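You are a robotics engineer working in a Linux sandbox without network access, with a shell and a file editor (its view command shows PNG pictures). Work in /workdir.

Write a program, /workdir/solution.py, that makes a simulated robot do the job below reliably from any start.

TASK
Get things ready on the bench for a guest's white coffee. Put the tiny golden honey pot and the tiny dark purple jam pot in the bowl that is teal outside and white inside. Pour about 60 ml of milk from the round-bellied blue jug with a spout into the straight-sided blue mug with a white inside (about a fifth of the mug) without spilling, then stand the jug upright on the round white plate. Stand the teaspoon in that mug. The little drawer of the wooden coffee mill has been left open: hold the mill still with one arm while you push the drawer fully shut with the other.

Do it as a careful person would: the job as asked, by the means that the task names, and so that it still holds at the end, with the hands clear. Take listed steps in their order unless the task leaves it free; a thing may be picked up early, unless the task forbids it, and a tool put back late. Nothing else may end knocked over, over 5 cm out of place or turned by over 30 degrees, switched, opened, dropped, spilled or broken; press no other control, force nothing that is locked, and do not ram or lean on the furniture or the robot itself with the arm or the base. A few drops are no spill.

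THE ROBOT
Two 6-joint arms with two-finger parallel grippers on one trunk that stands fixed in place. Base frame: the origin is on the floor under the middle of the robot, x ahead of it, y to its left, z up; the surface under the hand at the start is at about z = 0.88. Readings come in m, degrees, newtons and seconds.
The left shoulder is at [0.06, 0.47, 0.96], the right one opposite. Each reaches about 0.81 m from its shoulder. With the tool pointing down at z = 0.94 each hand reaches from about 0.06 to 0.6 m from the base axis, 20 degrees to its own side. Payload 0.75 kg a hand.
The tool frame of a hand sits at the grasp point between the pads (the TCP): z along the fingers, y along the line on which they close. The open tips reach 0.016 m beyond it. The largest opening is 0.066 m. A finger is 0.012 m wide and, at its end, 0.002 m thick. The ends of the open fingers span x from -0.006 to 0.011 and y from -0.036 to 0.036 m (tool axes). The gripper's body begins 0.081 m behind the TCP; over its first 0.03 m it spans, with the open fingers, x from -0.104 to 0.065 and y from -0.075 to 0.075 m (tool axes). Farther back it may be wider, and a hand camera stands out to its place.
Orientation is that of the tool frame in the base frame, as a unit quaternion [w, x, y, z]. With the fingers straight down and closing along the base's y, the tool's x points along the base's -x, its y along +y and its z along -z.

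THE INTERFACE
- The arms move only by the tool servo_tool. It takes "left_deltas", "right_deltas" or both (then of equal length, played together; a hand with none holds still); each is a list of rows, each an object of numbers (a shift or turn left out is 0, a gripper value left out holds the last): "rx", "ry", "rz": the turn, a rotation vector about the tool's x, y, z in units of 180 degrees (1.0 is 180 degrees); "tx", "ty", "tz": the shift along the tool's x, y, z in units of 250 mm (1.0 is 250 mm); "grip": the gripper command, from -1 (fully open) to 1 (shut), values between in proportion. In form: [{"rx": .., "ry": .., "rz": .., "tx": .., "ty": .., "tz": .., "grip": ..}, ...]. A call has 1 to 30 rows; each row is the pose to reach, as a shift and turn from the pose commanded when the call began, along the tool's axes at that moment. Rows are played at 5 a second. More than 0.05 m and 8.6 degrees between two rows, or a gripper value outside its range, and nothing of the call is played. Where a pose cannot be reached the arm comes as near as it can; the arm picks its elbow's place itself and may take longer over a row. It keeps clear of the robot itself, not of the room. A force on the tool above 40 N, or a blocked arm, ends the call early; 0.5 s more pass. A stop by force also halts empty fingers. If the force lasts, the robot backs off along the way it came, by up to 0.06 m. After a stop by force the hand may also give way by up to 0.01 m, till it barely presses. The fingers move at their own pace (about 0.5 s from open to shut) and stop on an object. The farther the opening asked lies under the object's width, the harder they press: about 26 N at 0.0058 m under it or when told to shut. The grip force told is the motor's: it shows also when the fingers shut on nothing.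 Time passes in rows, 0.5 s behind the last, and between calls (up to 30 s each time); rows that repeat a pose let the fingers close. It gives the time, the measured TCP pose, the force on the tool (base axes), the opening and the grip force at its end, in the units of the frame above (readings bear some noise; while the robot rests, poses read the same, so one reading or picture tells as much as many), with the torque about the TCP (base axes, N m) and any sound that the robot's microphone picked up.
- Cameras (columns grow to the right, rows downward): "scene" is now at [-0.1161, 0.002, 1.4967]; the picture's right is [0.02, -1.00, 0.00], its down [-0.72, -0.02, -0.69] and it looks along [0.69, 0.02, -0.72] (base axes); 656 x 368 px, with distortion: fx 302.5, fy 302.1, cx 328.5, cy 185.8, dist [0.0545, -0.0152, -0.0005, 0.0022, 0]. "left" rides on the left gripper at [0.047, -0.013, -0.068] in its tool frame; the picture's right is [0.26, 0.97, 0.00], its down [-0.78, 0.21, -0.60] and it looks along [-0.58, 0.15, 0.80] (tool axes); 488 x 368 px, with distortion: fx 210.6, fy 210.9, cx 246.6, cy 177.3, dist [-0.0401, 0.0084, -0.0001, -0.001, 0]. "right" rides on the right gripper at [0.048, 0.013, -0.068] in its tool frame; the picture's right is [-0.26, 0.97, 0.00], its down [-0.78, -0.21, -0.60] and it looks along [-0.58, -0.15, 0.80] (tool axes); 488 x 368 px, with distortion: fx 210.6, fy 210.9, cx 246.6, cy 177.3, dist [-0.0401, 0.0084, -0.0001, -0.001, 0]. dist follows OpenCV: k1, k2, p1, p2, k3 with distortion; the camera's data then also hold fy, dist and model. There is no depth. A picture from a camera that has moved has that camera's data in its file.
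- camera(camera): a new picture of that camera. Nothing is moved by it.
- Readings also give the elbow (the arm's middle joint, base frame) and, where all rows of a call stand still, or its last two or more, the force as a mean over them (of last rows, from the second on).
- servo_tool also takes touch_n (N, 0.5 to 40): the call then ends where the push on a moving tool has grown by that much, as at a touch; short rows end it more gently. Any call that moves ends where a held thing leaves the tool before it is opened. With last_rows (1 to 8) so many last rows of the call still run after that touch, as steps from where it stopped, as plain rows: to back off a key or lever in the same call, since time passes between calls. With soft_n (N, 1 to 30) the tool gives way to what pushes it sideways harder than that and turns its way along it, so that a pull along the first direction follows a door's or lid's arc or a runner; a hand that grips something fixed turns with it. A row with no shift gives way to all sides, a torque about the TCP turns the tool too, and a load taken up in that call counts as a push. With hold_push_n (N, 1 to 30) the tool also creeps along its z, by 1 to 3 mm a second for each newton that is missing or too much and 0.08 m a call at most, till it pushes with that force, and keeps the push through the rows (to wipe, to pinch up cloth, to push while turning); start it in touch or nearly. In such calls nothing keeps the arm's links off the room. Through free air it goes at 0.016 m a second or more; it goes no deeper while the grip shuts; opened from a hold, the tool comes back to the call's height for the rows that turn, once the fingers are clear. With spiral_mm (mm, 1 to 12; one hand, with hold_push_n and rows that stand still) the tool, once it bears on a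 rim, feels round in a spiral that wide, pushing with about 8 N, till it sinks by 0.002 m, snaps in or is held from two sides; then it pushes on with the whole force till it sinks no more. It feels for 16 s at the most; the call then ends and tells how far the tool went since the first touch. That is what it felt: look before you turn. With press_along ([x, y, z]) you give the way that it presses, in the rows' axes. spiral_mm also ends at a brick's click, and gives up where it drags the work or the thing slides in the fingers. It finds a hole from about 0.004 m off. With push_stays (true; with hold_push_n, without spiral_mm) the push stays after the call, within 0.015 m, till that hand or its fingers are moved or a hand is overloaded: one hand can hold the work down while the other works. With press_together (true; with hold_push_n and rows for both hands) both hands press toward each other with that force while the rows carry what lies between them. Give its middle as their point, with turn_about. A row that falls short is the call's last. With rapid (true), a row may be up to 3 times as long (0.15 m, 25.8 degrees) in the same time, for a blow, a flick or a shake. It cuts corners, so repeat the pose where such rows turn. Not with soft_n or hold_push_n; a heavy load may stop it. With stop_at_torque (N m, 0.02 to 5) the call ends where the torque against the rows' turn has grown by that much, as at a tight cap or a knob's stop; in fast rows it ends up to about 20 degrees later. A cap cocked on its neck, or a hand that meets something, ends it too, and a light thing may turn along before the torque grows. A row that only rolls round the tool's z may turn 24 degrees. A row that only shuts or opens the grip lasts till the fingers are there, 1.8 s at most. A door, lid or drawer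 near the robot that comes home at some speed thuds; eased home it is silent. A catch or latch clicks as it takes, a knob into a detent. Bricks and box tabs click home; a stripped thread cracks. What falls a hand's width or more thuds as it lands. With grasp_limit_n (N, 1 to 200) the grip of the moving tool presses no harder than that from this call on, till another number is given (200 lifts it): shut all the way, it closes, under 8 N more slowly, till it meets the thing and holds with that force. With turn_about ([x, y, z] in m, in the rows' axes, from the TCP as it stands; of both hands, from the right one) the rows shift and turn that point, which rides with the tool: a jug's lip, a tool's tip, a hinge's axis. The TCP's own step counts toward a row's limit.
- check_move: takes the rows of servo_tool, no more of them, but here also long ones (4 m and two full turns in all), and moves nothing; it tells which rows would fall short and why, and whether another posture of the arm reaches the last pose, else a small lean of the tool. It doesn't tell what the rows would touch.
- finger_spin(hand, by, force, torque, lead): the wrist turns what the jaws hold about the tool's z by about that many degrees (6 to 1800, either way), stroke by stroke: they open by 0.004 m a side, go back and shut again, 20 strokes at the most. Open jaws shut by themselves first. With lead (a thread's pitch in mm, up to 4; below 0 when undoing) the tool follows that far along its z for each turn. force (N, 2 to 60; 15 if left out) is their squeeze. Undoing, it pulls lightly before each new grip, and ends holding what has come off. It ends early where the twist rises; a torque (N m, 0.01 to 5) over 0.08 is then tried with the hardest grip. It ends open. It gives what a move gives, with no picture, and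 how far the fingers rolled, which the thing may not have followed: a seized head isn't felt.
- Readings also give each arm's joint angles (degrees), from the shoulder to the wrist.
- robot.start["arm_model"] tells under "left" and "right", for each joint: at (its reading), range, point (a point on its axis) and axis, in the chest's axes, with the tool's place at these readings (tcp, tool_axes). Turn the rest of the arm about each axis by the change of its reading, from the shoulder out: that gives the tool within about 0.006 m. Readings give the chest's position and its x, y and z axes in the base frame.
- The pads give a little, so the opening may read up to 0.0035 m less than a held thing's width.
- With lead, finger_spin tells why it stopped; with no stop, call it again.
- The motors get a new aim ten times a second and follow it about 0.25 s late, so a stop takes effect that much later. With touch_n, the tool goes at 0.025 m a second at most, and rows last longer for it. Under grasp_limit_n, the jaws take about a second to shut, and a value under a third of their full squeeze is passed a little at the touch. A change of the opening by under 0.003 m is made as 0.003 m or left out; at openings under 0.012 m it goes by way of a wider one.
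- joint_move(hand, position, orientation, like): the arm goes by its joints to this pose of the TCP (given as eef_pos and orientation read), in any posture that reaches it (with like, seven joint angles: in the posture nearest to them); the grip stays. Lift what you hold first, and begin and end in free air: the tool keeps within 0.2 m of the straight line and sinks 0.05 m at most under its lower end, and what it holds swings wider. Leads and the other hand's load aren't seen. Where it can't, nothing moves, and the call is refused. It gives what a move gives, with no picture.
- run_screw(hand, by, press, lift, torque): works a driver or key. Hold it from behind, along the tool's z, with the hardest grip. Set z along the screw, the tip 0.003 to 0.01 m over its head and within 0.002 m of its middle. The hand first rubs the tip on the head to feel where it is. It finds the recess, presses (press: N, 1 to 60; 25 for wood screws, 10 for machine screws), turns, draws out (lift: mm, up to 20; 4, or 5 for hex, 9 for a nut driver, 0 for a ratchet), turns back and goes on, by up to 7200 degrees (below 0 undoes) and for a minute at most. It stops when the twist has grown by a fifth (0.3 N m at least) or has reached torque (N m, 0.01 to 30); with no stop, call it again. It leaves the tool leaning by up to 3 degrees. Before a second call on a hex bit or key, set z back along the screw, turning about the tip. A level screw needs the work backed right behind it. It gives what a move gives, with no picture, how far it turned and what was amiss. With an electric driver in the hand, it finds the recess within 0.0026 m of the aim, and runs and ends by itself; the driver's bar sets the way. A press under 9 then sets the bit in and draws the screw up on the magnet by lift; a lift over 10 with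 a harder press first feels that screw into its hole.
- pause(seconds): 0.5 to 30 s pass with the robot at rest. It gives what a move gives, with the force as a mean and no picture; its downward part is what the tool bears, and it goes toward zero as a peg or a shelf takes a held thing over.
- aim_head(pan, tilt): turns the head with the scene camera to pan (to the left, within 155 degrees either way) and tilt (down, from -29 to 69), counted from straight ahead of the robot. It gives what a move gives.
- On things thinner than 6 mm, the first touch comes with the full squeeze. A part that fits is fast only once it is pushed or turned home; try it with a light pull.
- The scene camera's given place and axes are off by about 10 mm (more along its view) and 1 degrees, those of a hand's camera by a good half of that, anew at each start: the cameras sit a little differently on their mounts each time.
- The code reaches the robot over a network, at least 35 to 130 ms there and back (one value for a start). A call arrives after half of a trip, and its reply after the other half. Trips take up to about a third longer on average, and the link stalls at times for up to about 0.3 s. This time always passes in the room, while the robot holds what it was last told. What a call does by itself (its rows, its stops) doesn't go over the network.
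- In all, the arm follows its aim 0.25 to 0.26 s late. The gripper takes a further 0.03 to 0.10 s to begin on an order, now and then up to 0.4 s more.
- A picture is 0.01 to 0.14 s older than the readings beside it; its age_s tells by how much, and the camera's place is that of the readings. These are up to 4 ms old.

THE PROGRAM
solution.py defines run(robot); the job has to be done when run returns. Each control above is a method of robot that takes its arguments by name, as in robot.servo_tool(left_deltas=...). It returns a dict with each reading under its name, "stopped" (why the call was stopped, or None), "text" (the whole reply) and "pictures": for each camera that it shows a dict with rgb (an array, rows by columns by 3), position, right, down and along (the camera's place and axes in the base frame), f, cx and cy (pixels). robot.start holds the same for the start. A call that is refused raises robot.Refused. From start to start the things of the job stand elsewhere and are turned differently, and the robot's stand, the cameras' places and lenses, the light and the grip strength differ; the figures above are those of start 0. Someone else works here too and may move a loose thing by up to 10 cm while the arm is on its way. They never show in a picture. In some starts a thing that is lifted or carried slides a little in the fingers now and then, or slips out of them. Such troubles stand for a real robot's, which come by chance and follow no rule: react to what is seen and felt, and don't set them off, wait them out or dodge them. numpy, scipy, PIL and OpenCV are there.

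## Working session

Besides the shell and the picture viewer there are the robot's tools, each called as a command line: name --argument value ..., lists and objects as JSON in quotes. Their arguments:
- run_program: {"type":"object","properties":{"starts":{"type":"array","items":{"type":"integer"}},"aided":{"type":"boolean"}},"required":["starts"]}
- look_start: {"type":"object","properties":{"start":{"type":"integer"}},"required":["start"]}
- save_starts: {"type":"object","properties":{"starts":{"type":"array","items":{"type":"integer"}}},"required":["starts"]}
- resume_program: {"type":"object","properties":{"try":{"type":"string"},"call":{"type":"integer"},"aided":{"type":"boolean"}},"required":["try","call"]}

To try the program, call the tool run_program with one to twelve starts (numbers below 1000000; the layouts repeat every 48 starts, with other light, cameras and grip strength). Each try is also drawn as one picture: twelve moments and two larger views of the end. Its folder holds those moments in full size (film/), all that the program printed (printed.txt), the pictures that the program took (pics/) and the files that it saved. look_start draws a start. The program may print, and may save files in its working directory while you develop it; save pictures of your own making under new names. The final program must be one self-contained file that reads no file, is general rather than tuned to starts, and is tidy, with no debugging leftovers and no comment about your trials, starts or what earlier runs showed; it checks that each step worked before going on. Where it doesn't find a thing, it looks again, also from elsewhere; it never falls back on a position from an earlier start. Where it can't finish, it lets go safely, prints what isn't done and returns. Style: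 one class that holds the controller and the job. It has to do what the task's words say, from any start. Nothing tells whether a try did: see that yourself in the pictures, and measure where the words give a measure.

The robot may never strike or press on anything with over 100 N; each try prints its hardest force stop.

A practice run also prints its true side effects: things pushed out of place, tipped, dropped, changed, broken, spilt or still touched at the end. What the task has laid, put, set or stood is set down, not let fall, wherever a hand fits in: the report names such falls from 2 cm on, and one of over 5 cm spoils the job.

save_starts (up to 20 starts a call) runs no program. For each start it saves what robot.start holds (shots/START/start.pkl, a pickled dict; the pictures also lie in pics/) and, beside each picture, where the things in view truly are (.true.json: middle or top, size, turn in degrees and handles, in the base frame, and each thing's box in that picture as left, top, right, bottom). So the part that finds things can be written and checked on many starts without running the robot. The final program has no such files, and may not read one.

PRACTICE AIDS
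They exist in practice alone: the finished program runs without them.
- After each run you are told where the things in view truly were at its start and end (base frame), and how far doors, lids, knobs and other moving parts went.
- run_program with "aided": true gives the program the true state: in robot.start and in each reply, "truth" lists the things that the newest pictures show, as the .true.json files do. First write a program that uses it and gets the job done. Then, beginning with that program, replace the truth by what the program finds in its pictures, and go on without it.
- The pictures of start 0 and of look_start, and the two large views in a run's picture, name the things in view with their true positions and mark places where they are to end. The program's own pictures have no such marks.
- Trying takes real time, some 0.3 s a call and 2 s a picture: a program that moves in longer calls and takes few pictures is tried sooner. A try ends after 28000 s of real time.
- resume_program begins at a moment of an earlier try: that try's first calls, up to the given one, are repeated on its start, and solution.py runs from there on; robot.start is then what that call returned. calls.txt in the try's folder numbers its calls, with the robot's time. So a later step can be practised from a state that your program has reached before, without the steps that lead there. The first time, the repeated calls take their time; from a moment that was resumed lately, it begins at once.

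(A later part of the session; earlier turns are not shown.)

```bash
cd /workdir/dev; cat src/e_handling.py
```

```text
    # ------------------------------------------------------------------ finding, picking and placing

    def glance(self, *needed):
        """Check the things' places with the head's camera, and survey the bench if anything is amiss."""
        if not set(needed) <= set(self.known()) or self.troubled or self.register(self.view("scene")).gone:
            self.survey(*needed)

    def survey(self, *needed):
        """Bring the things' places up to date; look again, from elsewhere, for needed ones that are missing."""
        free, self.troubled = [hand for hand in HANDS if self.held(hand) is None], False
        for name in self.doubted:
            self.search([self.view("scene")], name)
        for pan, tilt, closer in ((0, 46, 0.0), (20, 50, 0.12), (-20, 50, 0.2)):
            for hand in HANDS:
                self.park(hand, closer * (hand in free))
            if np.abs(np.subtract(self.now["head pan, tilt"], (pan, tilt))).max() > 1:
                self.now = self.robot.aim_head(pan=pan, tilt=tilt)
            for name in self.doubted:
                self.things[name].pose = None
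            self.doubted.clear()
            views = [self.view(camera) for camera in ["scene"] + free]
            self.locate(views)
            if self.known():
                self.map_clutter(views[0])
            self.debug("places")
            missing = [name for name in needed if name not in self.known()]
            if not missing:
                return
        raise RuntimeError("cannot find the " + " and the ".join(missing))

    def look(self, hand, name=None, doubt_mm=2.0, loads=True, insist=True):
        """Fit a hand's near view to the thing that it goes for, and with loads anew to what the hands carry.

        With insist, the step is broken off if that thing is gone.
        """
        if name is not None:
            self.loosen(name, (doubt_mm, doubt_mm, 0), (0, 0, doubt_mm / 3 * (self.things[name].turns > 1)))
        for load in filter(None, map(self.held, HANDS * loads)):
            self.loosen(load, 2, (1.5, 2.5, 1.5))
        view = self.register(self.view(hand))
        if self.held(hand) == "jug":
            self.check_slide(view)
        if insist and name in view.gone:
            self.miss(name)
        return view

    def check_slide(self, view):
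        """Follow the jug if the fingers or their camera tell that it has moved in them; break off if it has moved far."""
        hand, hold, before = view.camera, self.holds[view.camera], self.own_pose("jug")
        pried = self.width(hand) > hold.width + PRIED
        if hold.width < HANDLE_WIDTH and (pried or view.seen.get("jug", 0) < 0.4):
            if self.find_slid_jug(view) < 0.7 and not pried:
                self.assume("jug", before, 2, 2, holder=hand)
        hold.width = self.width(hand) if pried else hold.width
        length, angle = apart(np.linalg.inv(self.own_pose("jug")), hold.grasp)
        if length > 0.01 or angle > 10 * DEG:
            self.debug("note", "slid", round(length, 4), round(angle / DEG), view.seen)
            hold.grasp, hold.slid = np.linalg.inv(self.own_pose("jug")), True
            raise RuntimeError("the jug has slid in the fingers")

    def miss(self, name):
        """Break off for a thing that isn't seen in its place, unless a search has already confirmed that place."""
        place, before = self.pose(name)[:3, 3], self.missed.get(name, np.inf)
        self.missed[name] = place
        if np.linalg.norm(place - before) > 0.015:
            self.doubted.add(name)
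            raise RuntimeError(f"the {name} is not where it was")

    def grasp_gaps(self, hand, poses, opening, near):
        """The least clearance at tool poses and on the way in to them."""
        gaps = self.clearance(hand, poses, opening, near=near)
        for back in (0.03, 0.065):
            good = gaps > 0
            gaps[good] = np.minimum(gaps[good], self.clearance(hand, poses[good] @ shift(z=-back), opening, near=near))
        return gaps

    def load_gaps(self, hand, name, grasps, stations, opening):
        """The least clearance of each grasp (rows) for each series (columns) of stations of the held thing."""
        gaps = np.ones((len(grasps), len(stations)))
        owns = np.broadcast_to(np.linalg.inv(grasps)[:, None], gaps.shape + (4, 4))
        for station in np.moveaxis(stations, 1, 0):
            good = gaps > 0
            poses = (station @ grasps[:, None])[good]
            gaps[good] = np.minimum(gaps[good], self.clearance(hand, poses, opening, (name, owns[good])))
        return gaps

    def merit(self, hand, poses, gaps):
        """How good tool poses are: room enough, an elbow that isn't stretched and a short way there."""
        q = np.nan_to_num(self.solve(hand, poses), nan=-9.0)
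        strokes = np.abs(q - self.joints(hand)).max(-1)
        return np.minimum(gaps, ROOM) - 0.001 * strokes - 0.012 * ramp(q[..., 2], 46 * DEG, 22 * DEG)

    def grasp_merits(self, hand, name, stands, grip):
        """The merit of each of a grip's grasps (columns) on a thing at each of some poses (rows)."""
        poses = stands[:, None] @ grip.grasps
        gaps = self.grasp_gaps(hand, poses, grip.opening, (name, "bench"))
        return np.where(gaps > 0, self.merit(hand, poses, gaps) - grip.costs, -1)

    def place_merits(self, hand, name, grasps, place):
        """The merit of each grasp (rows) for each of a place's goals (columns)."""
        goals = self.frame(place.holder) @ place.goals
        poses = goals @ grasps[:, None]
        gaps = self.load_gaps(hand, name, grasps, shift(z=place.above) @ goals[:, None], place.opening)
        free = gaps > 0
        gaps[free] = np.minimum(gaps[free], self.grasp_gaps(hand, poses[free], place.opening, (name, "bench")))
        return np.where(gaps > 0, self.merit(hand, poses, gaps) - place.costs, -1)

    def choose_grasp(self, name, grip, place):
        """The merit, hand and grasp that suit best, both where a thing is and at the place where it is to go."""
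        options = []
        for hand in HANDS:
            merits = self.grasp_merits(hand, name, self.pose(name)[None], grip)[0]
            best = np.argsort(-merits)[:30]
            merits = merits[best] + self.place_merits(hand, name, grip.grasps[best], place).max(1, initial=-1)
            options.append((merits.max(), hand, grip.grasps[best[merits.argmax()]]))
        return max(options, key=lambda option: option[0])

    def clasp(self, hand, name, grasp, grip):
        """Go in to a grasp by sight and close the fingers on the thing."""
        if self.held(hand):
            raise RuntimeError(f"the {hand} hand still holds the {self.held(hand)}")
        self.opening[hand] = grip.opening
        self.travel(hand, self.pose(name) @ grasp @ shift(z=-0.065))
        if name not in self.look(hand, name, 8.0).seen:
            self.miss(name)
        for back in (0.03, 0.0):
            goal = self.pose(name) @ grasp @ shift(z=-back)
            aside = np.linalg.inv(self.tool(hand)) @ goal
            if np.hypot(*aside[:2, 3]) > 0.003:
                self.reach(hand, goal @ shift(z=-aside[2, 3]), tolerance=0.002)
            self.reach(hand, goal)
            self.look(hand, name, 1.5, insist=back > 0)
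        self.settle(hand, self.pose(name) @ grasp, 0.002)
        self.grip(hand, 0.0)
        self.debug("note", "gripped", name, self.width(hand), self.now[hand + "_gripper_force"])
        if not grip.widths[0] < self.width(hand) < grip.widths[1]:
            self.grip(hand, grip.opening)
            self.doubted.add(name)
            raise RuntimeError(f"the {name} is not between the fingers")

    def lift_off(self, hand):
        """Raise a thing that has just been grasped; first draw it out from under whatever overhangs it."""
        length, heading = grid((0.0, 0.015, 0.03), np.arange(12) * 30 * DEG)
        share, height = np.array([(0.5, 0), (1, 0), (1, 0.01), (1, 0.02), (1, 0.03), (1, 0.045)]).T[..., None]
        poses = shift(share * length * np.cos(heading), share * length * np.sin(heading), height) @ self.tool(hand)
        gaps = self.clearance(hand, poses, self.width(hand), self.load(hand), near=("bench",)).clip(max=0.008)
        best = 0
        if gaps[:, 0].min() < min(gaps[0, 0] - 0.002, 0.003):
            best = np.argmax(gaps[0] + gaps[1:].min(0) - 0.1 * length)
            self.debug("note", "lift off", self.held(hand), length[best], round(heading[best] / DEG), gaps[:, 0].round(3), gaps[:, best].round(3))
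            self.slide(hand, shift(z=0.003) @ poses[1, best], 0.15, free=False)
        self.slide(hand, poses[4, best], 0.3)

    def pick(self, hand, name, grasp, grip):
        """Take a thing, lift it off and see how it sits in the hand."""
        self.clasp(hand, name, grasp, grip)
        self.things[name].taken_from = self.pose(name)[:3, 3]
        own = np.linalg.inv(self.tool(hand)) @ self.pose(name)
        self.assume(name, own, (1, 2, 1), 1.5, holder=hand)
        self.holds[hand] = Record(least=grip.widths[0], width=self.width(hand), grasp=np.linalg.inv(own), slid=False)
        self.lift_off(hand)
        self.check_load(hand)
        self.look(hand)

    def check_load(self, hand):
        """Feel by the fingers' opening whether what they hold has slipped out, or the jug has slid."""
        if self.width(hand) < self.holds[hand].least:
            raise RuntimeError(f"the {self.held(hand)} has slipped out")
        if self.held(hand) == "jug" and self.width(hand) > self.holds[hand].width + PRIED:
            self.look(hand)

    def tool_for(self, name, pose):
        """The tool pose that puts a held thing at a pose."""
        return pose @ np.linalg.inv(self.own_pose(name))

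    def lower(self, name, place):
        """Carry a held thing to the best of a place's goals and lower it by sight till it rests; gives that goal."""
        hand = self.things[name].holder
        merits = self.place_merits(hand, name, np.linalg.inv(self.own_pose(name))[None], place)[0]
        if merits.max(initial=-1) < -0.5:
            raise RuntimeError(f"there is no room to set the {name} down")

        def over(height):
            return self.tool_for(name, shift(z=height) @ self.frame(place.holder) @ place.goals[merits.argmax()])

        self.travel(hand, over(place.above))
        self.look(hand, place.holder, 8.0)
        self.settle(hand, over(place.above), 0.004)
        self.reach(hand, over(0.012), tolerance=0.003)
        self.look(hand, place.holder)
        self.settle(hand, over(0.012), 0.0015)
        self.check_load(hand)
        self.slide(hand, over(-0.002), 0.12, free=False)
        return place.goals[merits.argmax()]

    def release(self, name, place):
        hand, pose = self.things[name].holder, np.linalg.inv(self.frame(place.holder)) @ self.pose(name)
        self.debug("note", "set down", name, (pose[:3, 3] / MM).round(1), pose[:3, 2].round(2))
        self.grip(hand, place.opening)
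        self.assume(name, pose, (3, 3, 1), (1, 1, 3), place.holder)
        self.withdraw(hand)

    def set_down(self, name, place):
        self.lower(name, place)
        self.release(name, place)

    def move(self, name, grip, place):
        """Take a thing, unless it is in a hand already, and set it down at a place."""
        if self.things[name].holder not in HANDS:
            merit, hand, grasp = self.choose_grasp(name, grip, place)
            self.debug("note", "choose", name, hand, round(merit, 4), (grasp[:3, 2]).round(2), (grasp[:3, 0]).round(2))
            if merit < -0.5:
                raise RuntimeError(f"no hand has room to move the {name}")
            self.pick(hand, name, grasp, grip)
        hand = self.things[name].holder
        self.set_down(name, place)
        return hand

    def bench_place(self, name, opening):
        """Free places on the bench round a thing; nearer ones cost less."""
        steps = np.array([-105, -70, -45, -30, -15, 0, 15, 30, 45, 70, 105]) * MM
        x, y, heading = grid(steps, steps, np.arange(18) * 20 * DEG)
        thing = self.things[name]
        here = thing.taken_from if thing.holder in HANDS else self.pose(name)[:3, 3]
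        goals = shift(here[0] + x, here[1] + y, BENCH) @ turn("z", heading)
        centres = moved(goals, thing.balls[:, :3])
        gaps = (self.distance(centres, self.others(name)) - thing.balls[:, 3]).min(1)
        inside = np.median(centres[..., 0], 1) - self.bench_front
        free = (gaps > 0.012) & (inside > -0.005)
        costs = 0.04 * np.hypot(x, y) + 0.004 * ramp(gaps, 0.03, 0.012) + 0.004 * ramp(inside, 0.02, -0.005)
        return Record(holder=None, goals=goals[free], costs=costs[free], above=0.04, opening=opening)

    def rearrange(self, name, grip, merits):
        """Move a thing on the bench to where it has the best merits for what comes next."""
        place = self.bench_place(name, grip.opening)
        place.costs = place.costs - 2 * merits(place.goals)
        best = np.argsort(place.costs)[:80]
        place.goals, place.costs = place.goals[best], place.costs[best]
        self.look(self.move(name, grip, place), name)
```

```bash
cd /workdir; sed -n 205,330p runs/051_start245/log.txt | grep -v "^  \[.*right\( jug:[0-9.]* \)\?\( *GONE jug\)\? *$" | cut -c1-200; sed -n 217,226p runs/051_start245/log.txt| cut -c1-200; ls runs/051_start245 | head -30; ls runs/051_start245/*.jpg | wc -l
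```

```text
      #127 servo r n=14 t=154.2 p=[0.5114, -0.1887, 1.0596] w=0.006 g=32.7 F=[18.1, 17.8, -0.9] q=[48, 25, 67, -48, 80, 106] 
      #128 pause r n=0 t=157.3 p=[0.5107, -0.189, 1.0602] w=0.006 g=32.7 F=[16.7, 15.5, -0.4] q=[48, 25, 67, -48, 80, 106] 
      #130 servo r n=10 t=160.1 p=[0.5418, -0.2075, 1.0442] w=0.006 g=32.7 F=[-24.3, -14.7, -14.6] q=[32, 33, 46, -11, 89, 86] 
      #131 pause r n=0 t=161.7 p=[0.542, -0.2075, 1.0447] w=0.006 g=32.9 F=[-22.2, -13.9, -12.7] q=[32, 33, 46, -11, 89, 86] 
  [59] t=161.7 cpu=13 left drawer:0.14 jug:0.83 mill:0.86 mug:0.80 plate:0.93 spoon:0.74 
  MILK [59] level 22.5 ml 57 strength 0.081 lowest 6.0 clear 1.00 tilt 35.8
 t=161.7 portion 69.5 70.4 57
      #134 servo l n=23 t=167.2 p=[0.2658, 0.3592, 1.1698] w=0.066 g=0.0 F=[9.5, -3.9, 12.4] q=[16, -28, 97, 14, 99, -40] 
    settle left [-0.2 -0.5  0. ] [[0.3, 0.1, -0.0, -0.1, -0.1, 0.2], [-0.3, -0.3, 0.1, 0.1, 0.3, -0.0]]
 t=167.2 STEP stand the jug on the plate
  [61] t=167.2 cpu=14 scene bowl:0.82 jug:0.98 mill:0.97 mug:0.86 plate:0.85 spoon:0.78 
      #136 servo r n=6 t=169.3 p=[0.5278, -0.2543, 1.0306] w=0.006 g=33.0 F=[18.4, 9.2, -1.4] q=[24, 28, 57, 1, 89, 76] 
      #137 servo r n=6 t=171.1 p=[0.5115, -0.298, 1.0167] w=0.006 g=32.7 F=[23.6, 7.8, 0.1] q=[16, 26, 63, 11, 92, 66] 
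      #138 servo r n=6 t=172.9 p=[0.4958, -0.3426, 1.0029] w=0.006 g=32.9 F=[1.5, 1.5, 1.2] q=[8, 26, 66, 18, 98, 55] 
    settle right [-0.1  0.7  0.9] [[-0.1, 0.0, 0.7, -0.3, -0.7, -0.1], [0.1, 0.6, 0.3, 0.9, -0.1, 0.1]]
  [62] t=172.9 cpu=14 right plate:0.66 GONE jug
 t=172.9 slid 0.0185 15 {'jug': np.float64(0.7913043478260869)}
 t=172.9 TROUBLE the jug has slid in the fingers
      #140 servo r n=6 t=177.2 p=[0.4335, -0.3502, 1.0183] w=0.006 g=32.7 F=[20.9, 3.5, -1.7] q=[11, 16, 79, 13, 99, 45] 
      #141 servo r n=8 t=179.3 p=[0.4006, -0.3271, 1.0281] w=0.006 g=32.8 F=[1.3, -0.1, -10.5] q=[17, 12, 83, 12, 100, 31] 
      #142 servo r n=9 t=181.7 p=[0.3909, -0.2922, 1.0411] w=0.006 g=32.6 F=[2.7, 0.0, -11.9] q=[23, 11, 81, 10, 100, 13] 
      #143 servo r n=9 t=184.1 p=[0.3821, -0.2564, 1.0557] w=0.006 g=33.5 F=[1.3, -0.3, -8.3] q=[29, 11, 77, 9, 100, -5] 
      #144 servo r n=9 t=186.5 p=[0.3751, -0.2211, 1.0662] w=0.006 g=33.3 F=[-13.3, -10.3, -9.7] q=[35, 12, 74, 8, 99, -25] 
      #145 servo r n=9 t=188.8 p=[0.3641, -0.1872, 1.0811] w=0.006 g=32.8 F=[-12.1, -10.5, -9.4] q=[40, 12, 70, 7, 99, -44] 
      #146 servo r n=9 t=191.3 p=[0.3565, -0.1496, 1.0955] w=0.006 g=32.8 F=[-14.4, -13.2, -13.7] q=[44, 14, 65, 8, 97, -65] 
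      #147 servo r n=9 t=193.7 p=[0.3473, -0.1153, 1.1066] w=0.006 g=33.3 F=[-13.7, -15.1, -15.0] q=[47, 16, 60, 10, 97, -86] 
      #148 servo r n=9 t=196.1 p=[0.3711, -0.1324, 1.1046] w=0.006 g=33.0 F=[12.6, 14.2, 5.3] q=[43, 16, 61, 10, 95, -113] 
      #149 servo r n=8 t=198.3 p=[0.3772, -0.1273, 1.1078] w=0.006 g=33.4 F=[-15.6, -15.1, -16.0] q=[42, 19, 56, 12, 99, -134] 
      #150 servo r n=8 t=200.5 p=[0.3766, -0.1041, 1.1004] w=0.006 g=33.5 F=[-13.7, -14.1, -13.4] q=[44, 28, 43, 13, 107, -144] 
      #151 servo r n=7 t=202.4 p=[0.3698, -0.064, 1.0584] w=0.006 g=32.5 F=[-12.6, -15.5, -9.4] q=[48, 32, 44, 12, 101, -124] 
      #152 servo r n=7 t=204.4 p=[0.3645, -0.0196, 1.0215] w=0.006 g=32.7 F=[-17.1, -24.2, -11.2] q=[52, 38, 41, 11, 96, -105] 
    settle right [1.  1.8 2.7] [[-0.1, 0.4, 0.2, -0.1, -0.2, -0.3], [-0.0, 0.3, 0.5, -0.1, -0.3, 0.1]]
 t=204.4 slid 0.0178 17 {'jug': np.float64(0.9803921568627451)}
 t=204.4 TROUBLE the jug has slid in the fingers
      #154 servo r n=2 t=208.2 p=[0.364, -0.0248, 1.0153] w=0.006 g=33.3 F=[-19.0, -25.5, -13.7] q=[52, 41, 37, 10, 101, -102] 
    settle right [0.  0.6 0.6] [[-0.0, 0.2, 0.2, -0.1, -0.5, 0.0], [-0.0, 0.3, 0.6, -0.3, -0.3, 0.1]]
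  [136] t=208.2 cpu=19 right drawer:0.64 jug:0.96 
    settle right [2.5 0.3 1.1] [[-0.0, 0.2, 0.2, -0.1, -0.5, 0.0], [-0.0, 0.3, 0.6, -0.3, -0.3, 0.1]]
      #156 servo r n=18 t=212.6 p=[0.3603, -0.0235, 0.9797] w=0.006 g=32.8 F=[6.9, 7.5, 4.7] q=[52, 40, 45, 10, 95, -104] 
      #157 servo r n=1 t=213.4 p=[0.3617, -0.0263, 0.9774] w=0.006 g=32.9 F=[19.0, 25.3, 1.0] q=[52, 40, 46, 10, 94, -104] 
      #158 servo r n=1 t=214.2 p=[0.3621, -0.0268, 0.99] w=0.006 g=32.8 F=[-0.5, 1.1, -11.6] q=[52, 39, 45, 10, 95, -104] 
      #159 servo r n=1 t=214.9 p=[0.3628, -0.026, 0.9874] w=0.006 g=33.8 F=[7.9, 10.8, 3.0] q=[52, 39, 46, 10, 94, -104] 
    settle right [ 1.1 -0.8  1.5] [[0.2, 1.0, 0.6, 0.0, -0.1, 0.1], [-0.2, 0.4, 0.5, -0.3, -0.3, -0.2]]
    settle right [ 1.4 -0.9  1.4] [[0.2, 1.0, 0.6, 0.0, -0.1, 0.1], [-0.2, 0.4, 0.5, -0.3, -0.3, -0.2]]
      #161 servo r n=3 t=216.4 p=[0.3622, -0.0254, 0.9762] w=0.006 g=33.1 F=[5.7, 6.6, 3.5] q=[52, 39, 48, 10, 93, -105] 
      #162 servo r n=23 t=221.6 p=[0.317, -0.0096, 0.9438] w=0.006 g=33.5 F=[4.4, 9.1, 5.1] q=[69, 33, 66, -22, 78, -85] 
 t=221.6 set down jug [369.8 -33.8 883.1] [ 0.01 -0.01  1.  ]
      #163 servo r n=1 t=222.6 p=[0.3175, -0.0097, 0.9441] w=0.03 g=0.1 F=[2.0, 3.6, 3.5] q=[69, 33, 66, -22, 78, -84] 
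      #164 servo r n=7 t=224.6 p=[0.2924, -0.0014, 1.0145] w=0.03 g=0.0 F=[0.8, 0.0, -9.2] q=[72, 31, 56, -21, 90, -86] 
 t=167.2 STEP stand the jug on the plate
  [61] t=167.2 cpu=14 scene bowl:0.82 jug:0.98 mill:0.97 mug:0.86 plate:0.85 spoon:0.78 
      #136 servo r n=6 t=169.3 p=[0.5278, -0.2543, 1.0306] w=0.006 g=33.0 F=[18.4, 9.2, -1.4] q=[24, 28, 57, 1, 89, 76] 
      #137 servo r n=6 t=171.1 p=[0.5115, -0.298, 1.0167] w=0.006 g=32.7 F=[23.6, 7.8, 0.1] q=[16, 26, 63, 11, 92, 66] 
      #138 servo r n=6 t=172.9 p=[0.4958, -0.3426, 1.0029] w=0.006 g=32.9 F=[1.5, 1.5, 1.2] q=[8, 26, 66, 18, 98, 55] 
    settle right [-0.1  0.7  0.9] [[-0.1, 0.0, 0.7, -0.3, -0.7, -0.1], [0.1, 0.6, 0.3, 0.9, -0.1, 0.1]]
  [62] t=172.9 cpu=14 right plate:0.66 GONE jug
  [63] t=172.9 cpu=14 right jug:0.36 
  [64] t=172.9 cpu=14 right  GONE jug
  [65] t=172.9 cpu=14 right jug:0.73 
calls.txt
clutter.png
film
film.png
log.txt
ov_001_left.jpg
ov_002_right.jpg
ov_003_scene.jpg
ov_004_scene.jpg
ov_005_left.jpg
ov_006_right.jpg
ov_007_scene.jpg
ov_008_left.jpg
ov_009_right.jpg
ov_010_scene.jpg
ov_011_left.jpg
ov_012_right.jpg
ov_013_scene.jpg
ov_014_left.jpg
ov_015_right.jpg
ov_016_scene.jpg
ov_017_left.jpg
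ov_018_right.jpg
ov_019_left.jpg
ov_020_left.jpg
ov_021_left.jpg
ov_022_left.jpg
ov_023_left.jpg
ov_024_left.jpg
ov_025_left.jpg
305
```

```bash
cd /workdir/dev; cat src/c_vision.py; cat dbg.py
```

```text
    # ------------------------------------------------------------------ pictures

    def colour_maps(self, camera, rgb):
        """How much each pixel is of each colour, judged against the colour of the bench."""
        logs = np.log(cv2.GaussianBlur(rgb.astype(np.float32), (0, 0), 0.7) + 4)
        tone = np.dstack([logs[..., 0] - logs[..., 1], logs[..., 2] - logs[..., 1], logs[..., 1]])
        bench = self.bench_colour.get(camera, np.array([0.33, -0.54, 4.7]))
        some = tone[::4, ::4].reshape(-1, 3)
        for window in (1,) if camera in self.bench_colour else (2, 1.5, 1):
            alike = (np.abs(some - bench) < (0.07 * window, 0.13 * window, 0.7)).all(1)
            if alike.mean() > 0.05:
                bench = np.median(some[alike], 0)
        self.bench_colour.setdefault(camera, bench)
        red, blue, light = cv2.split(tone - bench.astype(np.float32))
        maps = {"blue": ramp(blue - np.clip(-1.6 * red, 0, 0.55), 0.08, 0.22) * ramp(red, 0.2, 0.08),
                "teal": ramp(red, -0.33, -0.45) * ramp(blue, 0.75, 0.6) * ramp(blue, 0, 0.15),
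                "gold": ramp(blue + 0.7 * np.maximum(red, 0), -0.12, -0.32) * ramp(red, -0.3, -0.15)}
        maps["white"] = (ramp(blue, 0.16, 0.3) * ramp(red, -0.05, -0.15) * ramp(light, -1.0, -0.6)
                         * (1 - maps["blue"]) * (1 - maps["teal"]))
        maps["wood"] = ramp(red, 0.1, 0.2) * (1 - maps["gold"])
        maps["purple"] = maps["wood"] * ramp(blue, -0.25, 0) * ramp(light, -0.6, -0.9)
        maps["dark"] = ramp(light, -0.6, -1.1) * ramp(red, 0.3, 0.15) * ramp(blue, 0.85, 0.7)
        maps["bench"] = ramp(np.abs(red + 0.5 * blue), 0.14, 0.07) * ramp(np.abs(blue - 0.05), 0.33, 0.2)
        small = cv2.medianBlur(np.ascontiguousarray(rgb[::2, ::2]), 11 if camera == "scene" else 41)
        odd = logs - np.log(cv2.resize(small, rgb.shape[1::-1]).astype(np.float32) + 4)
        odd = np.hypot(2.5 * np.maximum(odd[..., 2] - odd[..., 0], 0), np.maximum(np.abs(odd[..., 1]) - 0.2, 0))
        sharp = np.hypot(*np.gradient(cv2.GaussianBlur(logs, (0, 0), 0.8), axis=(0, 1))).max(2)
        sharp = cv2.morphologyEx(ramp(sharp, 0.03, 0.07), cv2.MORPH_CLOSE, cv2.getStructuringElement(cv2.MORPH_ELLIPSE, (13, 13)))
        maps["steel"] = np.maximum(ramp(odd, 0.2, 0.55), 1 - maps["bench"]) * cv2.erode(sharp, None)
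        return maps

    def view(self, camera, picture=None):
        """Take a picture and prepare it for fitting; those of a dark camera are brightened."""
        if picture is None:
            picture = self.robot.camera(camera=camera)["pictures"][camera]
        given = np.eye(4)
        given[:3] = np.array([picture[key] for key in ("right", "down", "along", "position")]).T
        given[:3, :3] = Rotation.from_matrix(given[:3, :3]).as_matrix()
        if camera in HANDS:
            q = self.joints(camera)
            given = self.mount[camera] = np.linalg.inv(self.read_tool(camera, q)) @ given
            travel = min(1.0, np.abs(q - self.last_view.get(camera, q)).max() / (20 * DEG) + 0.2)
            self.loosen(camera + " base", 0.7 * travel, 0.1 * travel)
            self.last_view[camera] = q
        levels = picture["rgb"] + np.float32(14)
        gain = self.gain.setdefault(camera, max(1.0, 150 / np.percentile(levels[..., 0], 85)))
        rgb = np.uint8(np.clip(gain * levels - 13.5, 0, 255))
        view = Record(camera=camera, given=given, lens=picture, size=rgb.shape[:2],
                      maps=self.colour_maps(camera, rgb),
                      shade=np.sqrt(cv2.GaussianBlur(rgb.astype(np.float32), (0, 0), 0.6) + 2) / 4)
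        self.aim(view)
        self.calibrate(view)
        return view

    def camera_pose(self, view):
        pose = view.given @ nudge(self.state[self.slot[view.camera]])
        return self.tool(view.camera) @ pose if view.camera in HANDS else pose

    def aim(self, view):
        """Bring a view's camera pose up to date with the calibration."""
        view.pose = self.camera_pose(view)
        view.back = np.linalg.inv(view.pose)

    @staticmethod
    def project(view, points):
        x, y, z = moved(view.back, points).T
        x, y = x / np.maximum(z, 0.01), y / np.maximum(z, 0.01)
        lens = view.lens
        k1, k2, p1, p2 = lens.get("dist", np.zeros(4))[:4]
        square = np.minimum(x * x + y * y, 3)
        gain = 1 + k1 * square + k2 * square ** 2 + 2 * (p1 * y + p2 * x)
        return np.c_[lens["cx"] + lens["f"] * (x * gain + p2 * square),
                     lens["cy"] + lens.get("fy", lens["f"]) * (y * gain + p1 * square)]

    @staticmethod
    def sample(image, pixels):
        pixels = pixels.astype(np.float32)
        return cv2.remap(image, pixels[..., 0], pixels[..., 1], cv2.INTER_LINEAR)

    def hulls(self, view, name, pose, pieces=None):
        """The picture outlines of a thing's convex pieces."""
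        result, eye = [], (view.pose - pose)[:3, 3] @ pose[:3, :3]
        for colour, points in self.things[name].pieces if pieces is None else pieces:
            edge_on = np.ptp(points[:, 2]) == 0 and eye[2] - points[0, 2] < 0.2 * np.hypot(*eye[:2])
            points = moved(pose, points)
            if edge_on or moved(view.back, points)[:, 2].min() < 0.012:
                colour = "any"
            pixels = self.project(view, points)
            corners = cv2.convexHull(pixels.astype(np.float32), returnPoints=False)[:, 0]
            pixels = pixels[corners]
            if (pixels.max(0) > 0).all() and (pixels.min(0) < view.size[::-1]).all():
                if moved(view.back, points)[:, 2].max() > 0.02:
                    result.append(Record(name=name, colour=colour, points=points[corners], pixels=pixels))
        return result

    def finger_hulls(self, view, side):
        """The outlines of a finger in its own hand's camera: the tip, and the rest as a screen."""
        tip = [[-2.3, 0, 16], [7.5, 0, 16], [7.5, 1, 16], [-2.3, 1, 16]]
        middle = [[-8.3, 0, -15], [10, 0, -15], [14.4, 12.7, -15], [-8, 12.7, -15]]
        root = [[-18, -1, -55], [16, -1, -55], [27, 32, -55], [-18, 32, -55]]
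        pieces = [(colour, (np.array(points) * MM + (0, self.width(view.camera) / 2, 0)) * (1, side, 1))
                  for colour, points in (("dark", tip + middle), ("any", middle + root))]
        return self.hulls(view, "fingers", self.tool(view.camera), pieces)

    @staticmethod
    def paint(hulls, size, origin=0.0, scale=1.0):
        labels = np.full(size, -1, np.int16)
        for i, hull in enumerate(hulls):
            cv2.fillConvexPoly(labels, np.int32((hull.pixels - origin) * scale * 8), i, shift=3)
        return labels

    def screen(self, view, fingers=True):
        """The pixels that the robot's own parts may hide."""
        hidden = np.zeros(view.size, np.uint8)
        for hand in HANDS:
            if hand != view.camera:
                centres, radii = self.arm_balls(hand, self.joints(hand), self.width(hand))
                depths = moved(view.back, centres)[:, 2]
                for pixel, depth, radius in zip(self.project(view, centres), depths, radii):
                    if depth > 0.04:
                        cv2.circle(hidden, tuple(map(int, pixel)), int(view.lens["f"] * (1.15 * radius + 0.003) / depth), 1, -1)
            elif fingers:
                own = self.paint(self.finger_hulls(view, 1) + self.finger_hulls(view, -1), view.size)
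                hidden |= cv2.dilate(np.uint8(own >= 0), np.ones((9, 9)))
        return hidden > 0

    def range_to(self, view, name, pose):
        """A thing's distance from the camera, for the order of drawing; flat things go first."""
        if name == "drawer":
            pose = pose @ shift(y=-0.05)
        far = np.linalg.norm(pose[:2, 3] - view.pose[:2, 3])
        under = {"plate": 1.0, "bowl": 0.06, "spoon": 0.05}.get(name, 0.0)
        return -1.0 if self.things[name].holder in HANDS else far + under

    def scenery(self, view, names):
        """The outlines of these things from far to near, each with its range."""
        hulls = []
        for name in names:
            pose = self.pose(name)
            for hull in self.hulls(view, name, pose):
                hull.range = self.range_to(view, name, pose)
                hulls.append(hull)
        return sorted(hulls, key=lambda hull: -hull.range)

    def ranges(self, view, names):
        """For each pixel, the range of the nearest of these things."""
        hulls = self.scenery(view, names)
        return np.array([hull.range for hull in hulls] + [9.0], np.float32)[self.paint(hulls, view.size)]

    def match(self, view, hulls, reach, hidden):
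        """Slide outlines over the picture to where they fit best.

        Gives the step in pixels, a score up to 1, the share and the pixels in sight, and the pixels explained.
        """
        coloured = [hull for hull in hulls if hull.colour != "any"]
        nothing = Record(step=np.zeros(2), score=0.0, share=0.0, area=0.0, explained=0.0)
        if not coloured:
            return nothing
        pixels = np.concatenate([hull.pixels for hull in coloured])
        low, high = np.maximum(pixels.min(0), -150), np.minimum(pixels.max(0), np.add(view.size[::-1], 150))
        area = min(np.prod(high - low), 2 * sum(cv2.contourArea(np.float32(hull.pixels)) for hull in coloured))
        scale = min(1.0, 36 / np.sqrt(area + 1))
        origin, size, pad = low - 5 / scale, np.int32((high - low) * scale + 11), int(np.ceil(reach * scale))
        colours = np.array([hull.colour for hull in hulls] + ["none"])[self.paint(hulls, size[::-1], origin, scale)]
        body = (colours != "none") & (colours != "any")
        if not body.any():
            return nothing
        window = np.c_[np.eye(2) * scale, pad - origin * scale]

        def cut(image):
            return cv2.warpAffine(image, window, tuple(size + 2 * pad))

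        def total(image, mask):
            return cv2.matchTemplate(image, np.float32(mask), cv2.TM_CCORR)

        clear = cut(np.uint8(~hidden)).astype(np.float32)
        score, weights, explained = 0.0, 0.0, 0.0
        for colour in np.unique(colours[body]):
            inside = colours == colour
            around = (cv2.dilate(np.uint8(inside), np.ones((7, 7))) > 0) & ~inside & (colours != "any")
            amount = cut(view.maps[colour]) * clear
            found, visible = total(amount, inside), total(clear, inside)
            stray = (total(amount, around) + 0.03 * around.sum()) / (total(clear, around) + 0.06 * around.sum() + 1e-3)
            weight = inside.sum() ** 0.25
            score += weight * (found / (visible + 0.05 * inside.sum()) - stray)
            weights += weight
            explained += 2.5 * found - visible
        best = np.unravel_index(np.argmax(score), score.shape)
        in_sight = total(clear, body)[best]
        return Record(step=(np.array(best[::-1]) - pad) / scale, score=1.1 * score[best] / weights,
                      share=in_sight / body.sum(), area=in_sight / scale ** 2, explained=explained[best] / scale ** 2)

    def outline(self, view, hulls, hidden):
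        """Points along the visible colour borders: hull, place in the room, pixel and normal."""
        labels = self.paint(hulls, view.size)
        colours = np.unique([hull.colour for hull in hulls] + ["none"], return_inverse=True)[1]
        rows = [np.zeros((0, 8))]
        for i, hull in enumerate(hulls):
            if hull.colour == "any":
                continue
            sides = np.roll(hull.pixels, -1, 0) - hull.pixels
            lengths = np.hypot(*sides.T) + 1e-9
            marks = np.r_[0, np.cumsum(lengths)]
            along = np.arange(1.5, marks[-1], 3.0)
            side = np.searchsorted(marks, along) - 1
            share = ((along - marks[side]) / lengths[side])[:, None]
            pixels = hull.pixels[side] + sides[side] * share
            normals = sides[side][:, ::-1] * (1, -1) / lengths[side, None]
            points = hull.points[side] * (1 - share) + np.roll(hull.points, -1, 0)[side] * share
            found = np.c_[np.full(len(side), i), points, pixels, normals]
            found = found[((pixels > 4) & (pixels < np.add(view.size[::-1], -5))).all(1)]
            inner, outer = (tuple(np.int32(found[:, 4:6] + found[:, 6:] * step + 0.5).T[::-1]) for step in (-1, 1.6))
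            rows.append(found[(colours[labels[inner]] == colours[i]) & (colours[labels[outer]] != colours[i])
                              & (labels[outer] < i) & ~hidden[outer]])
        rows = np.concatenate(rows)
        return rows[:, 0].astype(int), rows[:, 1:4], rows[:, 4:6], rows[:, 6:]

    def edges(self, view, colours, pixels, normals, reach):
        """Along each normal, the nearby edge where the colour ends, and the trust in it."""
        steps = np.arange(-reach - 3, reach + 3.1, 0.5)
        lines = pixels[:, None] + normals[:, None] * steps[:, None]
        shade = sum(self.sample(view.shade, lines + side * normals[:, None, ::-1] * (1, -1)) for side in (-1, 0, 1)) / 3
        slope = np.linalg.norm(shade[:, 8:-4] - shade[:, 4:-8], axis=2)
        amount = np.zeros(lines.shape[:2])
        for colour in np.unique(colours):
            amount[colours == colour] = self.sample(view.maps[colour], lines[colours == colour])
        sums = np.cumsum(amount, 1)
        drop = (sums[:, 5:-7] - sums[:, :-12] - sums[:, 12:] + sums[:, 7:-5]) / 5
        steps, rows = steps[6:-6], np.arange(len(pixels))
        merit = np.minimum(slope, 1.5) * np.clip(drop + 0.15, 0, 0.7) * np.exp(-0.8 * (steps / reach) ** 2)
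        best = np.clip(merit.argmax(1), 1, len(steps) - 2)
        for _ in range(2):
            best = np.clip(best + np.argmax([slope[rows, best + k] for k in (-1, 0, 1)], 0) - 1, 1, len(steps) - 2)
        before, peak, after = (slope[rows, best + k] for k in (-1, 0, 1))
        offset = steps[best] + 0.25 * np.clip((before - after) / np.minimum(before - 2 * peak + after, -1e-6), -1, 1)
        return pixels + normals * offset[:, None], ramp(peak, 0.15, 0.5) * ramp(drop[rows, best], 0.02, 0.35)

    def slopes(self, view, names, points, normals):
        """How far points of things move along their picture normals with each entry of the state."""
        here = self.project(view, points)
        push = np.stack([((self.project(view, points + step * 1e-5) - here) * normals).sum(1) for step in np.eye(3)], 1) / 1e-5
        push = np.c_[push, np.cross(points, push)]
        result = -push @ self.sensitivity(lambda: self.camera_pose(view), self.blocks_of(view.camera))
        for name in np.unique(names):
            if name == "fingers":
                own = self.sensitivity(lambda: self.tool(view.camera), self.blocks_of(view.camera))
            else:
                own = self.sensitivity(lambda: self.pose(name), self.blocks_of(name))
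            result[names == name] += push[names == name] @ own
        return result

    def correct(self, view, prior, slopes, misses, weights, tolerance):
        """Robust Kalman step from the prior state; gives the new covariance and what is still missed."""
< truncated lines 254-331 >
...elf.fit(view, marks, prior)
            misfits = [mark for mark in marks if seen.get(mark.name, 1) < np.clip(1 - mark.score, 0.2, 0.35)]
            if not misfits:
                self.covariance, view.seen = covariance, seen
                break
            worst = min(misfits, key=lambda mark: mark.score)
            marks, self.state = [mark for mark in marks if mark is not worst], prior
            view.gone.append(worst.name)
        self.aim(view)
        self.debug("register", view)
        return view

    def calibrate(self, view):
        """Find where a hand's camera sits from its open fingers, unless that is known or they fit badly."""
        if view.camera in self.uncalibrated and self.width(view.camera) > 0.9 * OPEN:
            state, covariance = self.state.copy(), self.covariance.copy()
            if self.register(view, ["fingers"]).seen.get("fingers", 0) > 0.75:
                self.uncalibrated.remove(view.camera)
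            else:
                self.state, self.covariance = state, covariance
                self.aim(view)

    def find_slid_jug(self, view):
        """Fit the jug anew whose handle has slid along the fingers and swung between them; gives how well it fits."""
        tool, hidden = self.tool(view.camera), self.screen(view)
        state, covariance = self.state, self.covariance

        def matched(pose, reach):
            fit = self.match(view, self.hulls(view, "jug", pose), reach, hidden)
            step = np.r_[fit.step, 0] * (view.back @ pose @ shift(z=0.07))[2, 3] / view.lens["f"]
            return Record(pose=shift(*view.pose[:3, :3] @ step) @ pose, score=fit.score)

        def fitted(pose):
            self.state, self.covariance = state.copy(), covariance.copy()
            self.assume("jug", np.linalg.inv(tool) @ pose, 5, 6, holder=view.camera)
            self.register(view, ["jug"])
            self.loosen("jug", 3, 3)
            return self.register(view, ["jug"]).seen.get("jug", 0) + matched(self.pose("jug"), 0).score

        bend, along, swing = grid((1, 2, 3), np.array([-25, -12, 0, 12]) * MM, np.arange(-70, 21, 10) * DEG)
        pinched = np.array(JUG_HANDLE)[np.int32(bend)] * MM
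        turned = shift(*-self.own_pose("jug")[:3, 3]) @ self.own_pose("jug")
        poses = tool @ shift(TIP[0], 0, along) @ turn("y", swing) @ turned @ shift(*-pinched.T)
        guesses = sorted((matched(pose, 30) for pose in poses), key=lambda guess: -guess.score)[:16]
        fitted(max([self.pose("jug")] + [guess.pose for guess in guesses], key=fitted))
        return view.seen.get("jug", 0)

    def others(self, name):
        return [other for other in self.known() if name not in (other, self.things[other].holder)]

    def misleading(self, view, name):
        """The pixels that tell nothing about a thing: the robot's, and those of things that look alike."""
        self.aim(view)
        alike = [other for other in self.others(name) if name == "spoon" or {name, other} == {"jug", "mug"}]
        return self.screen(view) | (cv2.dilate(np.uint8(self.ranges(view, alike) < 9), np.ones((5, 5))) > 0)

    def trial(self, views, name):
        """A function that matches a standing thing to the views at a place and heading, and tells how it fits."""
        thing = self.things[name]
        pieces = thing.pieces[:6] if name == "mill" else thing.pieces
        if name == "mill":
            pieces = [("wood", moved(self.own_pose("drawer"), self.things["drawer"].pieces[0][1]))] + pieces
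        covers = [(self.misleading(view, name), self.ranges(view, self.others(name))) for view in views]

        def attempt(place, angle, reach):
            pose = shift(place[0], place[1], BENCH) @ turn("z", angle)
            corners = moved(shift(place[0], place[1], BENCH + thing.blob[1] * MM), np.eye(3) * (MM, MM, 0))
            sums = np.array([0, 0, 0, 0, 1e-6])
            for view, (hidden, ranges) in zip(views, covers):
                here = self.project(view, corners)
                per_metre = (here[:2] - here[2]).T / MM
                size = np.linalg.norm(per_metre) / 1.4 + 1
                fit = self.match(view, self.hulls(view, name, pose, pieces), min(reach * size, 60),
                                 hidden | (ranges < self.range_to(view, name, pose)))
                step = np.clip(np.linalg.lstsq(per_metre, fit.step, rcond=None)[0], -2 * reach, 2 * reach)
                weight = fit.share ** 2 * min(size / 400, 1.5)
                sums += weight * np.r_[step, fit.score, 0, 1]
                sums[3] += fit.explained / (size * thing.blob[2] * MM) ** 2
            score = sums[2] / (sums[4] + 0.15)
            return Record(place=place[:2] + sums[:2] / sums[4], angle=angle, score=score, explained=sums[3],
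                          merit=sums[2] if name == "spoon" else score + 0.3 * sums[3])

        return attempt

    def stand(self, name, place, angle, doubt_mm=20):
        """Take a thing to be standing on the bench about there."""
        self.assume(name, shift(place[0], place[1], BENCH) @ turn("z", angle), (doubt_mm, doubt_mm, 0.2),
                    (0.05, 0.05, 12 if self.things[name].turns > 1 else 0))

    def set_drawer(self, gap):
        self.assume("drawer", shift(y=-gap), (0, 2, 0), 0, holder="mill")

    def drawer_gap(self):
        return -self.own_pose("drawer")[1, 3]

    def measure_drawer(self, views):
        """Find the gap by which the drawer stands open, as the one that explains the views best."""
        mill, gaps, merits = self.pose("mill"), np.arange(0, DRAWER_TRAVEL, 0.003), []
        for gap in gaps:
            self.set_drawer(gap)
            merits.append(self.trial(views, "mill")(mill[:2, 3], heading_of(mill), 0).explained)
        self.debug("drawer", (np.array(merits) - max(merits)).round(2))
        self.set_drawer(gaps[np.argmax(merits)] + 0.003)
        for view in views:
            self.register(view, ["mill"])

    def blobs(self, views, name):
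        """The likeliest places on the bench for a thing, by patches of its colour in the views."""
        colour, height, radius = self.things[name].blob
        xs, ys = np.arange(0.14, 0.72, 0.005), np.arange(-0.6, 0.62, 0.005)
        places = np.c_[grid(xs, ys).T, np.full(len(xs) * len(ys), BENCH + height * MM)]
        strength, weights = 0.0, 0.3
        for view in views:
            clear = np.float32(~self.misleading(view, name))
            pixels = self.project(view, places).reshape(len(xs), len(ys), 2)
            amount, bench = (self.sample(view.maps[key] * clear, pixels) for key in (colour, "bench"))
            patch = cv2.GaussianBlur(amount, (0, 0), radius / 9) - cv2.GaussianBlur(amount, (0, 0), radius / 4)
            strength += patch * (cv2.GaussianBlur(bench, (0, 0), 7) ** 2 if radius < 30 else 1)
            weights += cv2.GaussianBlur(self.sample(clear, pixels), (0, 0), 2)
        strength /= weights
        peaks = ((strength >= cv2.dilate(strength, np.ones((7, 7)))) & (strength > 0.003)).ravel()
        places = places[peaks][np.argsort(-strength.ravel()[peaks])]
        return places[self.distance(places * (1, 1, 0) + (0, 0, BENCH + 0.012), self.others(name), clutter=False) > 0.008]

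    def search(self, views, name):
        """Look for a thing standing anywhere on the bench; tells whether it was found."""
        thing, attempt, fits = self.things[name], self.trial(views, name), []
        for place in self.blobs(views, name)[:12 if thing.turns == 1 else 7]:
            angles = np.arange(0, thing.turns, 2) * 2 * np.pi / thing.turns
            fit = max((attempt(place, angle, 0.008 + 0.4 * thing.blob[2] * MM) for angle in angles), key=lambda f: f.merit)
            angles = fit.angle + np.arange(-3, 4) * np.pi / thing.turns if thing.turns > 1 else angles
            fits.append(max((attempt(fit.place, angle, 0.006) for angle in angles), key=lambda f: f.merit))
            self.debug("candidate", name, round(fits[-1].score, 2), round(fits[-1].merit, 2), fits[-1].place.round(3), round(fits[-1].angle / DEG))
        best = max(fits, key=lambda f: f.score, default=None)
        if best is None or best.score < thing.sure:
            return False
        self.stand(name, best.place, best.angle)
        return True

    def orient(self, views, name):
        """Try all headings of a fitted thing on the views, and fit it anew if another is better."""
        pose, attempt = self.pose(name), self.trial(views, name)
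        angles = heading_of(pose) + np.arange(36) * 10 * DEG
        merits = np.array([attempt(pose[:2, 3], angle, 0).explained for angle in angles])
        self.debug("orient", name, round(angles[0] / DEG), (merits - merits[0]).round(2))
        if merits.max() > merits[0] + 0.05:
            self.stand(name, pose[:2, 3], angles[merits.argmax()], 6)
            for view in views:
                self.register(view, [name])

    def locate(self, views):
        """Find whatever is unknown or has moved, in a view of the head and views of the hands."""
        for name in self.register(views[0]).gone:
            self.things[name].pose = None
        lost = [name for name, thing in self.things.items() if thing.pose is None and thing.blob]
        large = [name for name in lost if self.things[name].blob[2] > 30]
        if "mill" in lost:
            self.set_drawer(0.75 * DRAWER_TRAVEL)
        for names, usable in ((large, views[:1]), (lost, views)):
            found = [name for name in names if self.things[name].pose is None and self.search(usable, name)]
            self.register(views[0], found)
            for view in views[1:]:
                self.register(view)
            for name in [name for name in found if name in large]:
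                if name in views[0].gone and not any(name in view.seen for view in views[1:]):
                    self.things[name].pose = None
                elif self.things[name].turns > 1:
                    self.orient(views, name)
        if "mill" in self.known():
            self.measure_drawer(views)


import time, pickle
np.set_printoptions(suppress=True, linewidth=200)
VERBOSE = {"register", "note", "places", "settle", "clutter", "milk", "shot", "check"}
REC = []
LOG = [None]
def say(*a):
    if LOG[0] is None: print(*a)
    else: print(*a, file=LOG[0], flush=True)
SAVE = [True, 0]
def _overlay(self, view):
    im = cv2.resize(np.ascontiguousarray(view.lens["rgb"][:, :, ::-1]), None, fx=2, fy=2, interpolation=cv2.INTER_CUBIC)
    hulls = self.scenery(view, self.known())
    if view.camera in HANDS: hulls += self.finger_hulls(view, 1) + self.finger_hulls(view, -1)
    idx, pts, px, n = self.outline(view, hulls, self.screen(view, False))
    for i, p in zip(idx, px):
        im[int(p[1] * 2 + .5):int(p[1] * 2 + 2), int(p[0] * 2 + .5):int(p[0] * 2 + 2)] = (0, 255, 0) if hulls[i].name in view.seen or hulls[i].name == "fingers" else (0, 0, 255)
    return im
def _debug(self, kind, *a):
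    if kind not in VERBOSE: return
    if kind == "register":
        view = a[0]; SAVE[1] += 1
        say(f"  [{SAVE[1]}] t={self.now['time']} cpu={time.process_time():.0f} {view.camera}", " ".join(f"{k}:{v:.2f}" for k, v in view.seen.items()), "GONE" if view.gone else "", *view.gone)
        if SAVE[0]: cv2.imwrite(f"ov_{SAVE[1]:03d}_{view.camera}.jpg", _overlay(self, view))
    elif kind == "note": say(f" t={self.now['time']}", *a)
    elif kind == "milk":
        view, level, strength, clear = a
        say(f"  MILK [{SAVE[1]}] level {level/MM:.1f} ml {(level-MUG_FLOOR)*np.pi*MUG_RADIUS**2*1e6:.0f} strength {strength.max():.3f} lowest {6+clear.any(1).argmax()/2} clear {clear[34].mean():.2f} tilt {np.arccos(self.pose('jug')[2,2])/DEG:.1f}")
        REC.append(("milk", view.lens, view.pose, {n: self.pose(n) for n in self.known()}, self.misleading(view, "mug"))); pickle.dump(REC, open("rec.pkl", "wb"))
    elif kind == "shot":
        view = self.view(a[0]); view.seen = {}; SAVE[1] += 1; cv2.imwrite(f"ov_{SAVE[1]:03d}_shot_{a[1]}.jpg", _overlay(self, view))
        REC.append((a[1], view.lens, view.pose, {n: self.pose(n) for n in self.known()}, self.screen(view))); pickle.dump(REC, open("rec.pkl", "wb"))
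    elif kind == "check":
        say(f"  CHECK [{SAVE[1]}] {a[1]} {a[2]:.3f}"); view = a[0]
        REC.append((a[1], view.lens, view.pose, {n: self.pose(n) for n in self.known()}, self.screen(view))); pickle.dump(REC, open("rec.pkl", "wb"))
    elif kind == "places": say("  places", *[f"{n}={(self.pose(n)[:2,3]*1e3).round()}/{heading_of(self.pose(n))/DEG:.0f}" for n in self.known()])
    elif kind == "clutter":
        if SAVE[0]: cv2.imwrite("clutter.png", np.uint8(np.clip(self.clutter.gap * 3000, 0, 255))[::-1, ::-1])
    else: say("   ", kind, *[x.camera if isinstance(x, Record) else x for x in a])
CoffeeJob.debug = _debug

import copy
SNAP = []
_register = CoffeeJob.register
def _snap(self, view, names=None):
    if SAVE[0] and LOG[0] is not None:
        SNAP.append(dict(i=SAVE[1] + 1, n=getattr(self.robot, "n", 0), names=names, state=self.state.copy(), covariance=np.float32(self.covariance), camera=view.camera,
            given=view.given, lens={k: v for k, v in view.lens.items() if k != "rgb"}, bench=dict(self.bench_colour), gain=dict(self.gain),
            things={n: (t.pose, t.holder) for n, t in self.things.items()}, now={k: v for k, v in self.now.items() if k not in ("pictures", "text", "truth", "arm_model")}))
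    return _register(self, view, names)
CoffeeJob.register = _snap

class Spy:
    def __init__(s, robot): s.rb = robot; s.start = robot.start; s.Refused = robot.Refused; s.n = 0; s.watch = None; s.rec = []
    def __getattr__(s, name):
        def call(**k):
            r = getattr(s.rb, name)(**k); s.n += 1; s.rec.append((name, k, r if name != "camera" else dict(r, pictures={c: {a: b for a, b in p.items() if a != "rgb"} for c, p in r["pictures"].items()})))
            if name != "camera":
                h = k.get("hand") or ("left" if "left_deltas" in k else "right")
                odd = [l for l in r["text"].splitlines() if not l.startswith(("time", "left_", "right_", "chest", "head pan")) and "joints allow" not in l and "truth" not in l]
                say(f"      #{s.n} {name[:5]} {h[0]} n={len(k.get(h + '_deltas', []))} t={r['time']} p={r[h + '_eef_pos']} w={r[h + '_width']} g={r[h + '_gripper_force']} F={r[h + '_ft_force']} q={np.delete(r[h + '_joint angles'], 2).round().astype(int).tolist()}", r["stopped"] or "", *odd)
            if name != "camera" and "truth" in s.start and s.watch:
                T = s.rb.camera(camera="scene").get("truth", [])
                say("        TRUE", *[f"{t['name'][-6:]} {t.get('centre')} y{t.get('yaw')} t{t.get('tilt')}" if "now" not in t else f"{t['name'][-6:]} {t['now']}" for t in T if s.watch in t["name"]])
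            return r
        return call

def run(robot):
    LOG[0] = open("log.txt", "w")
    try: CoffeeJob(Spy(robot)).run()
    finally: pickle.dump(SNAP, open("snap.pkl", "wb"))
```

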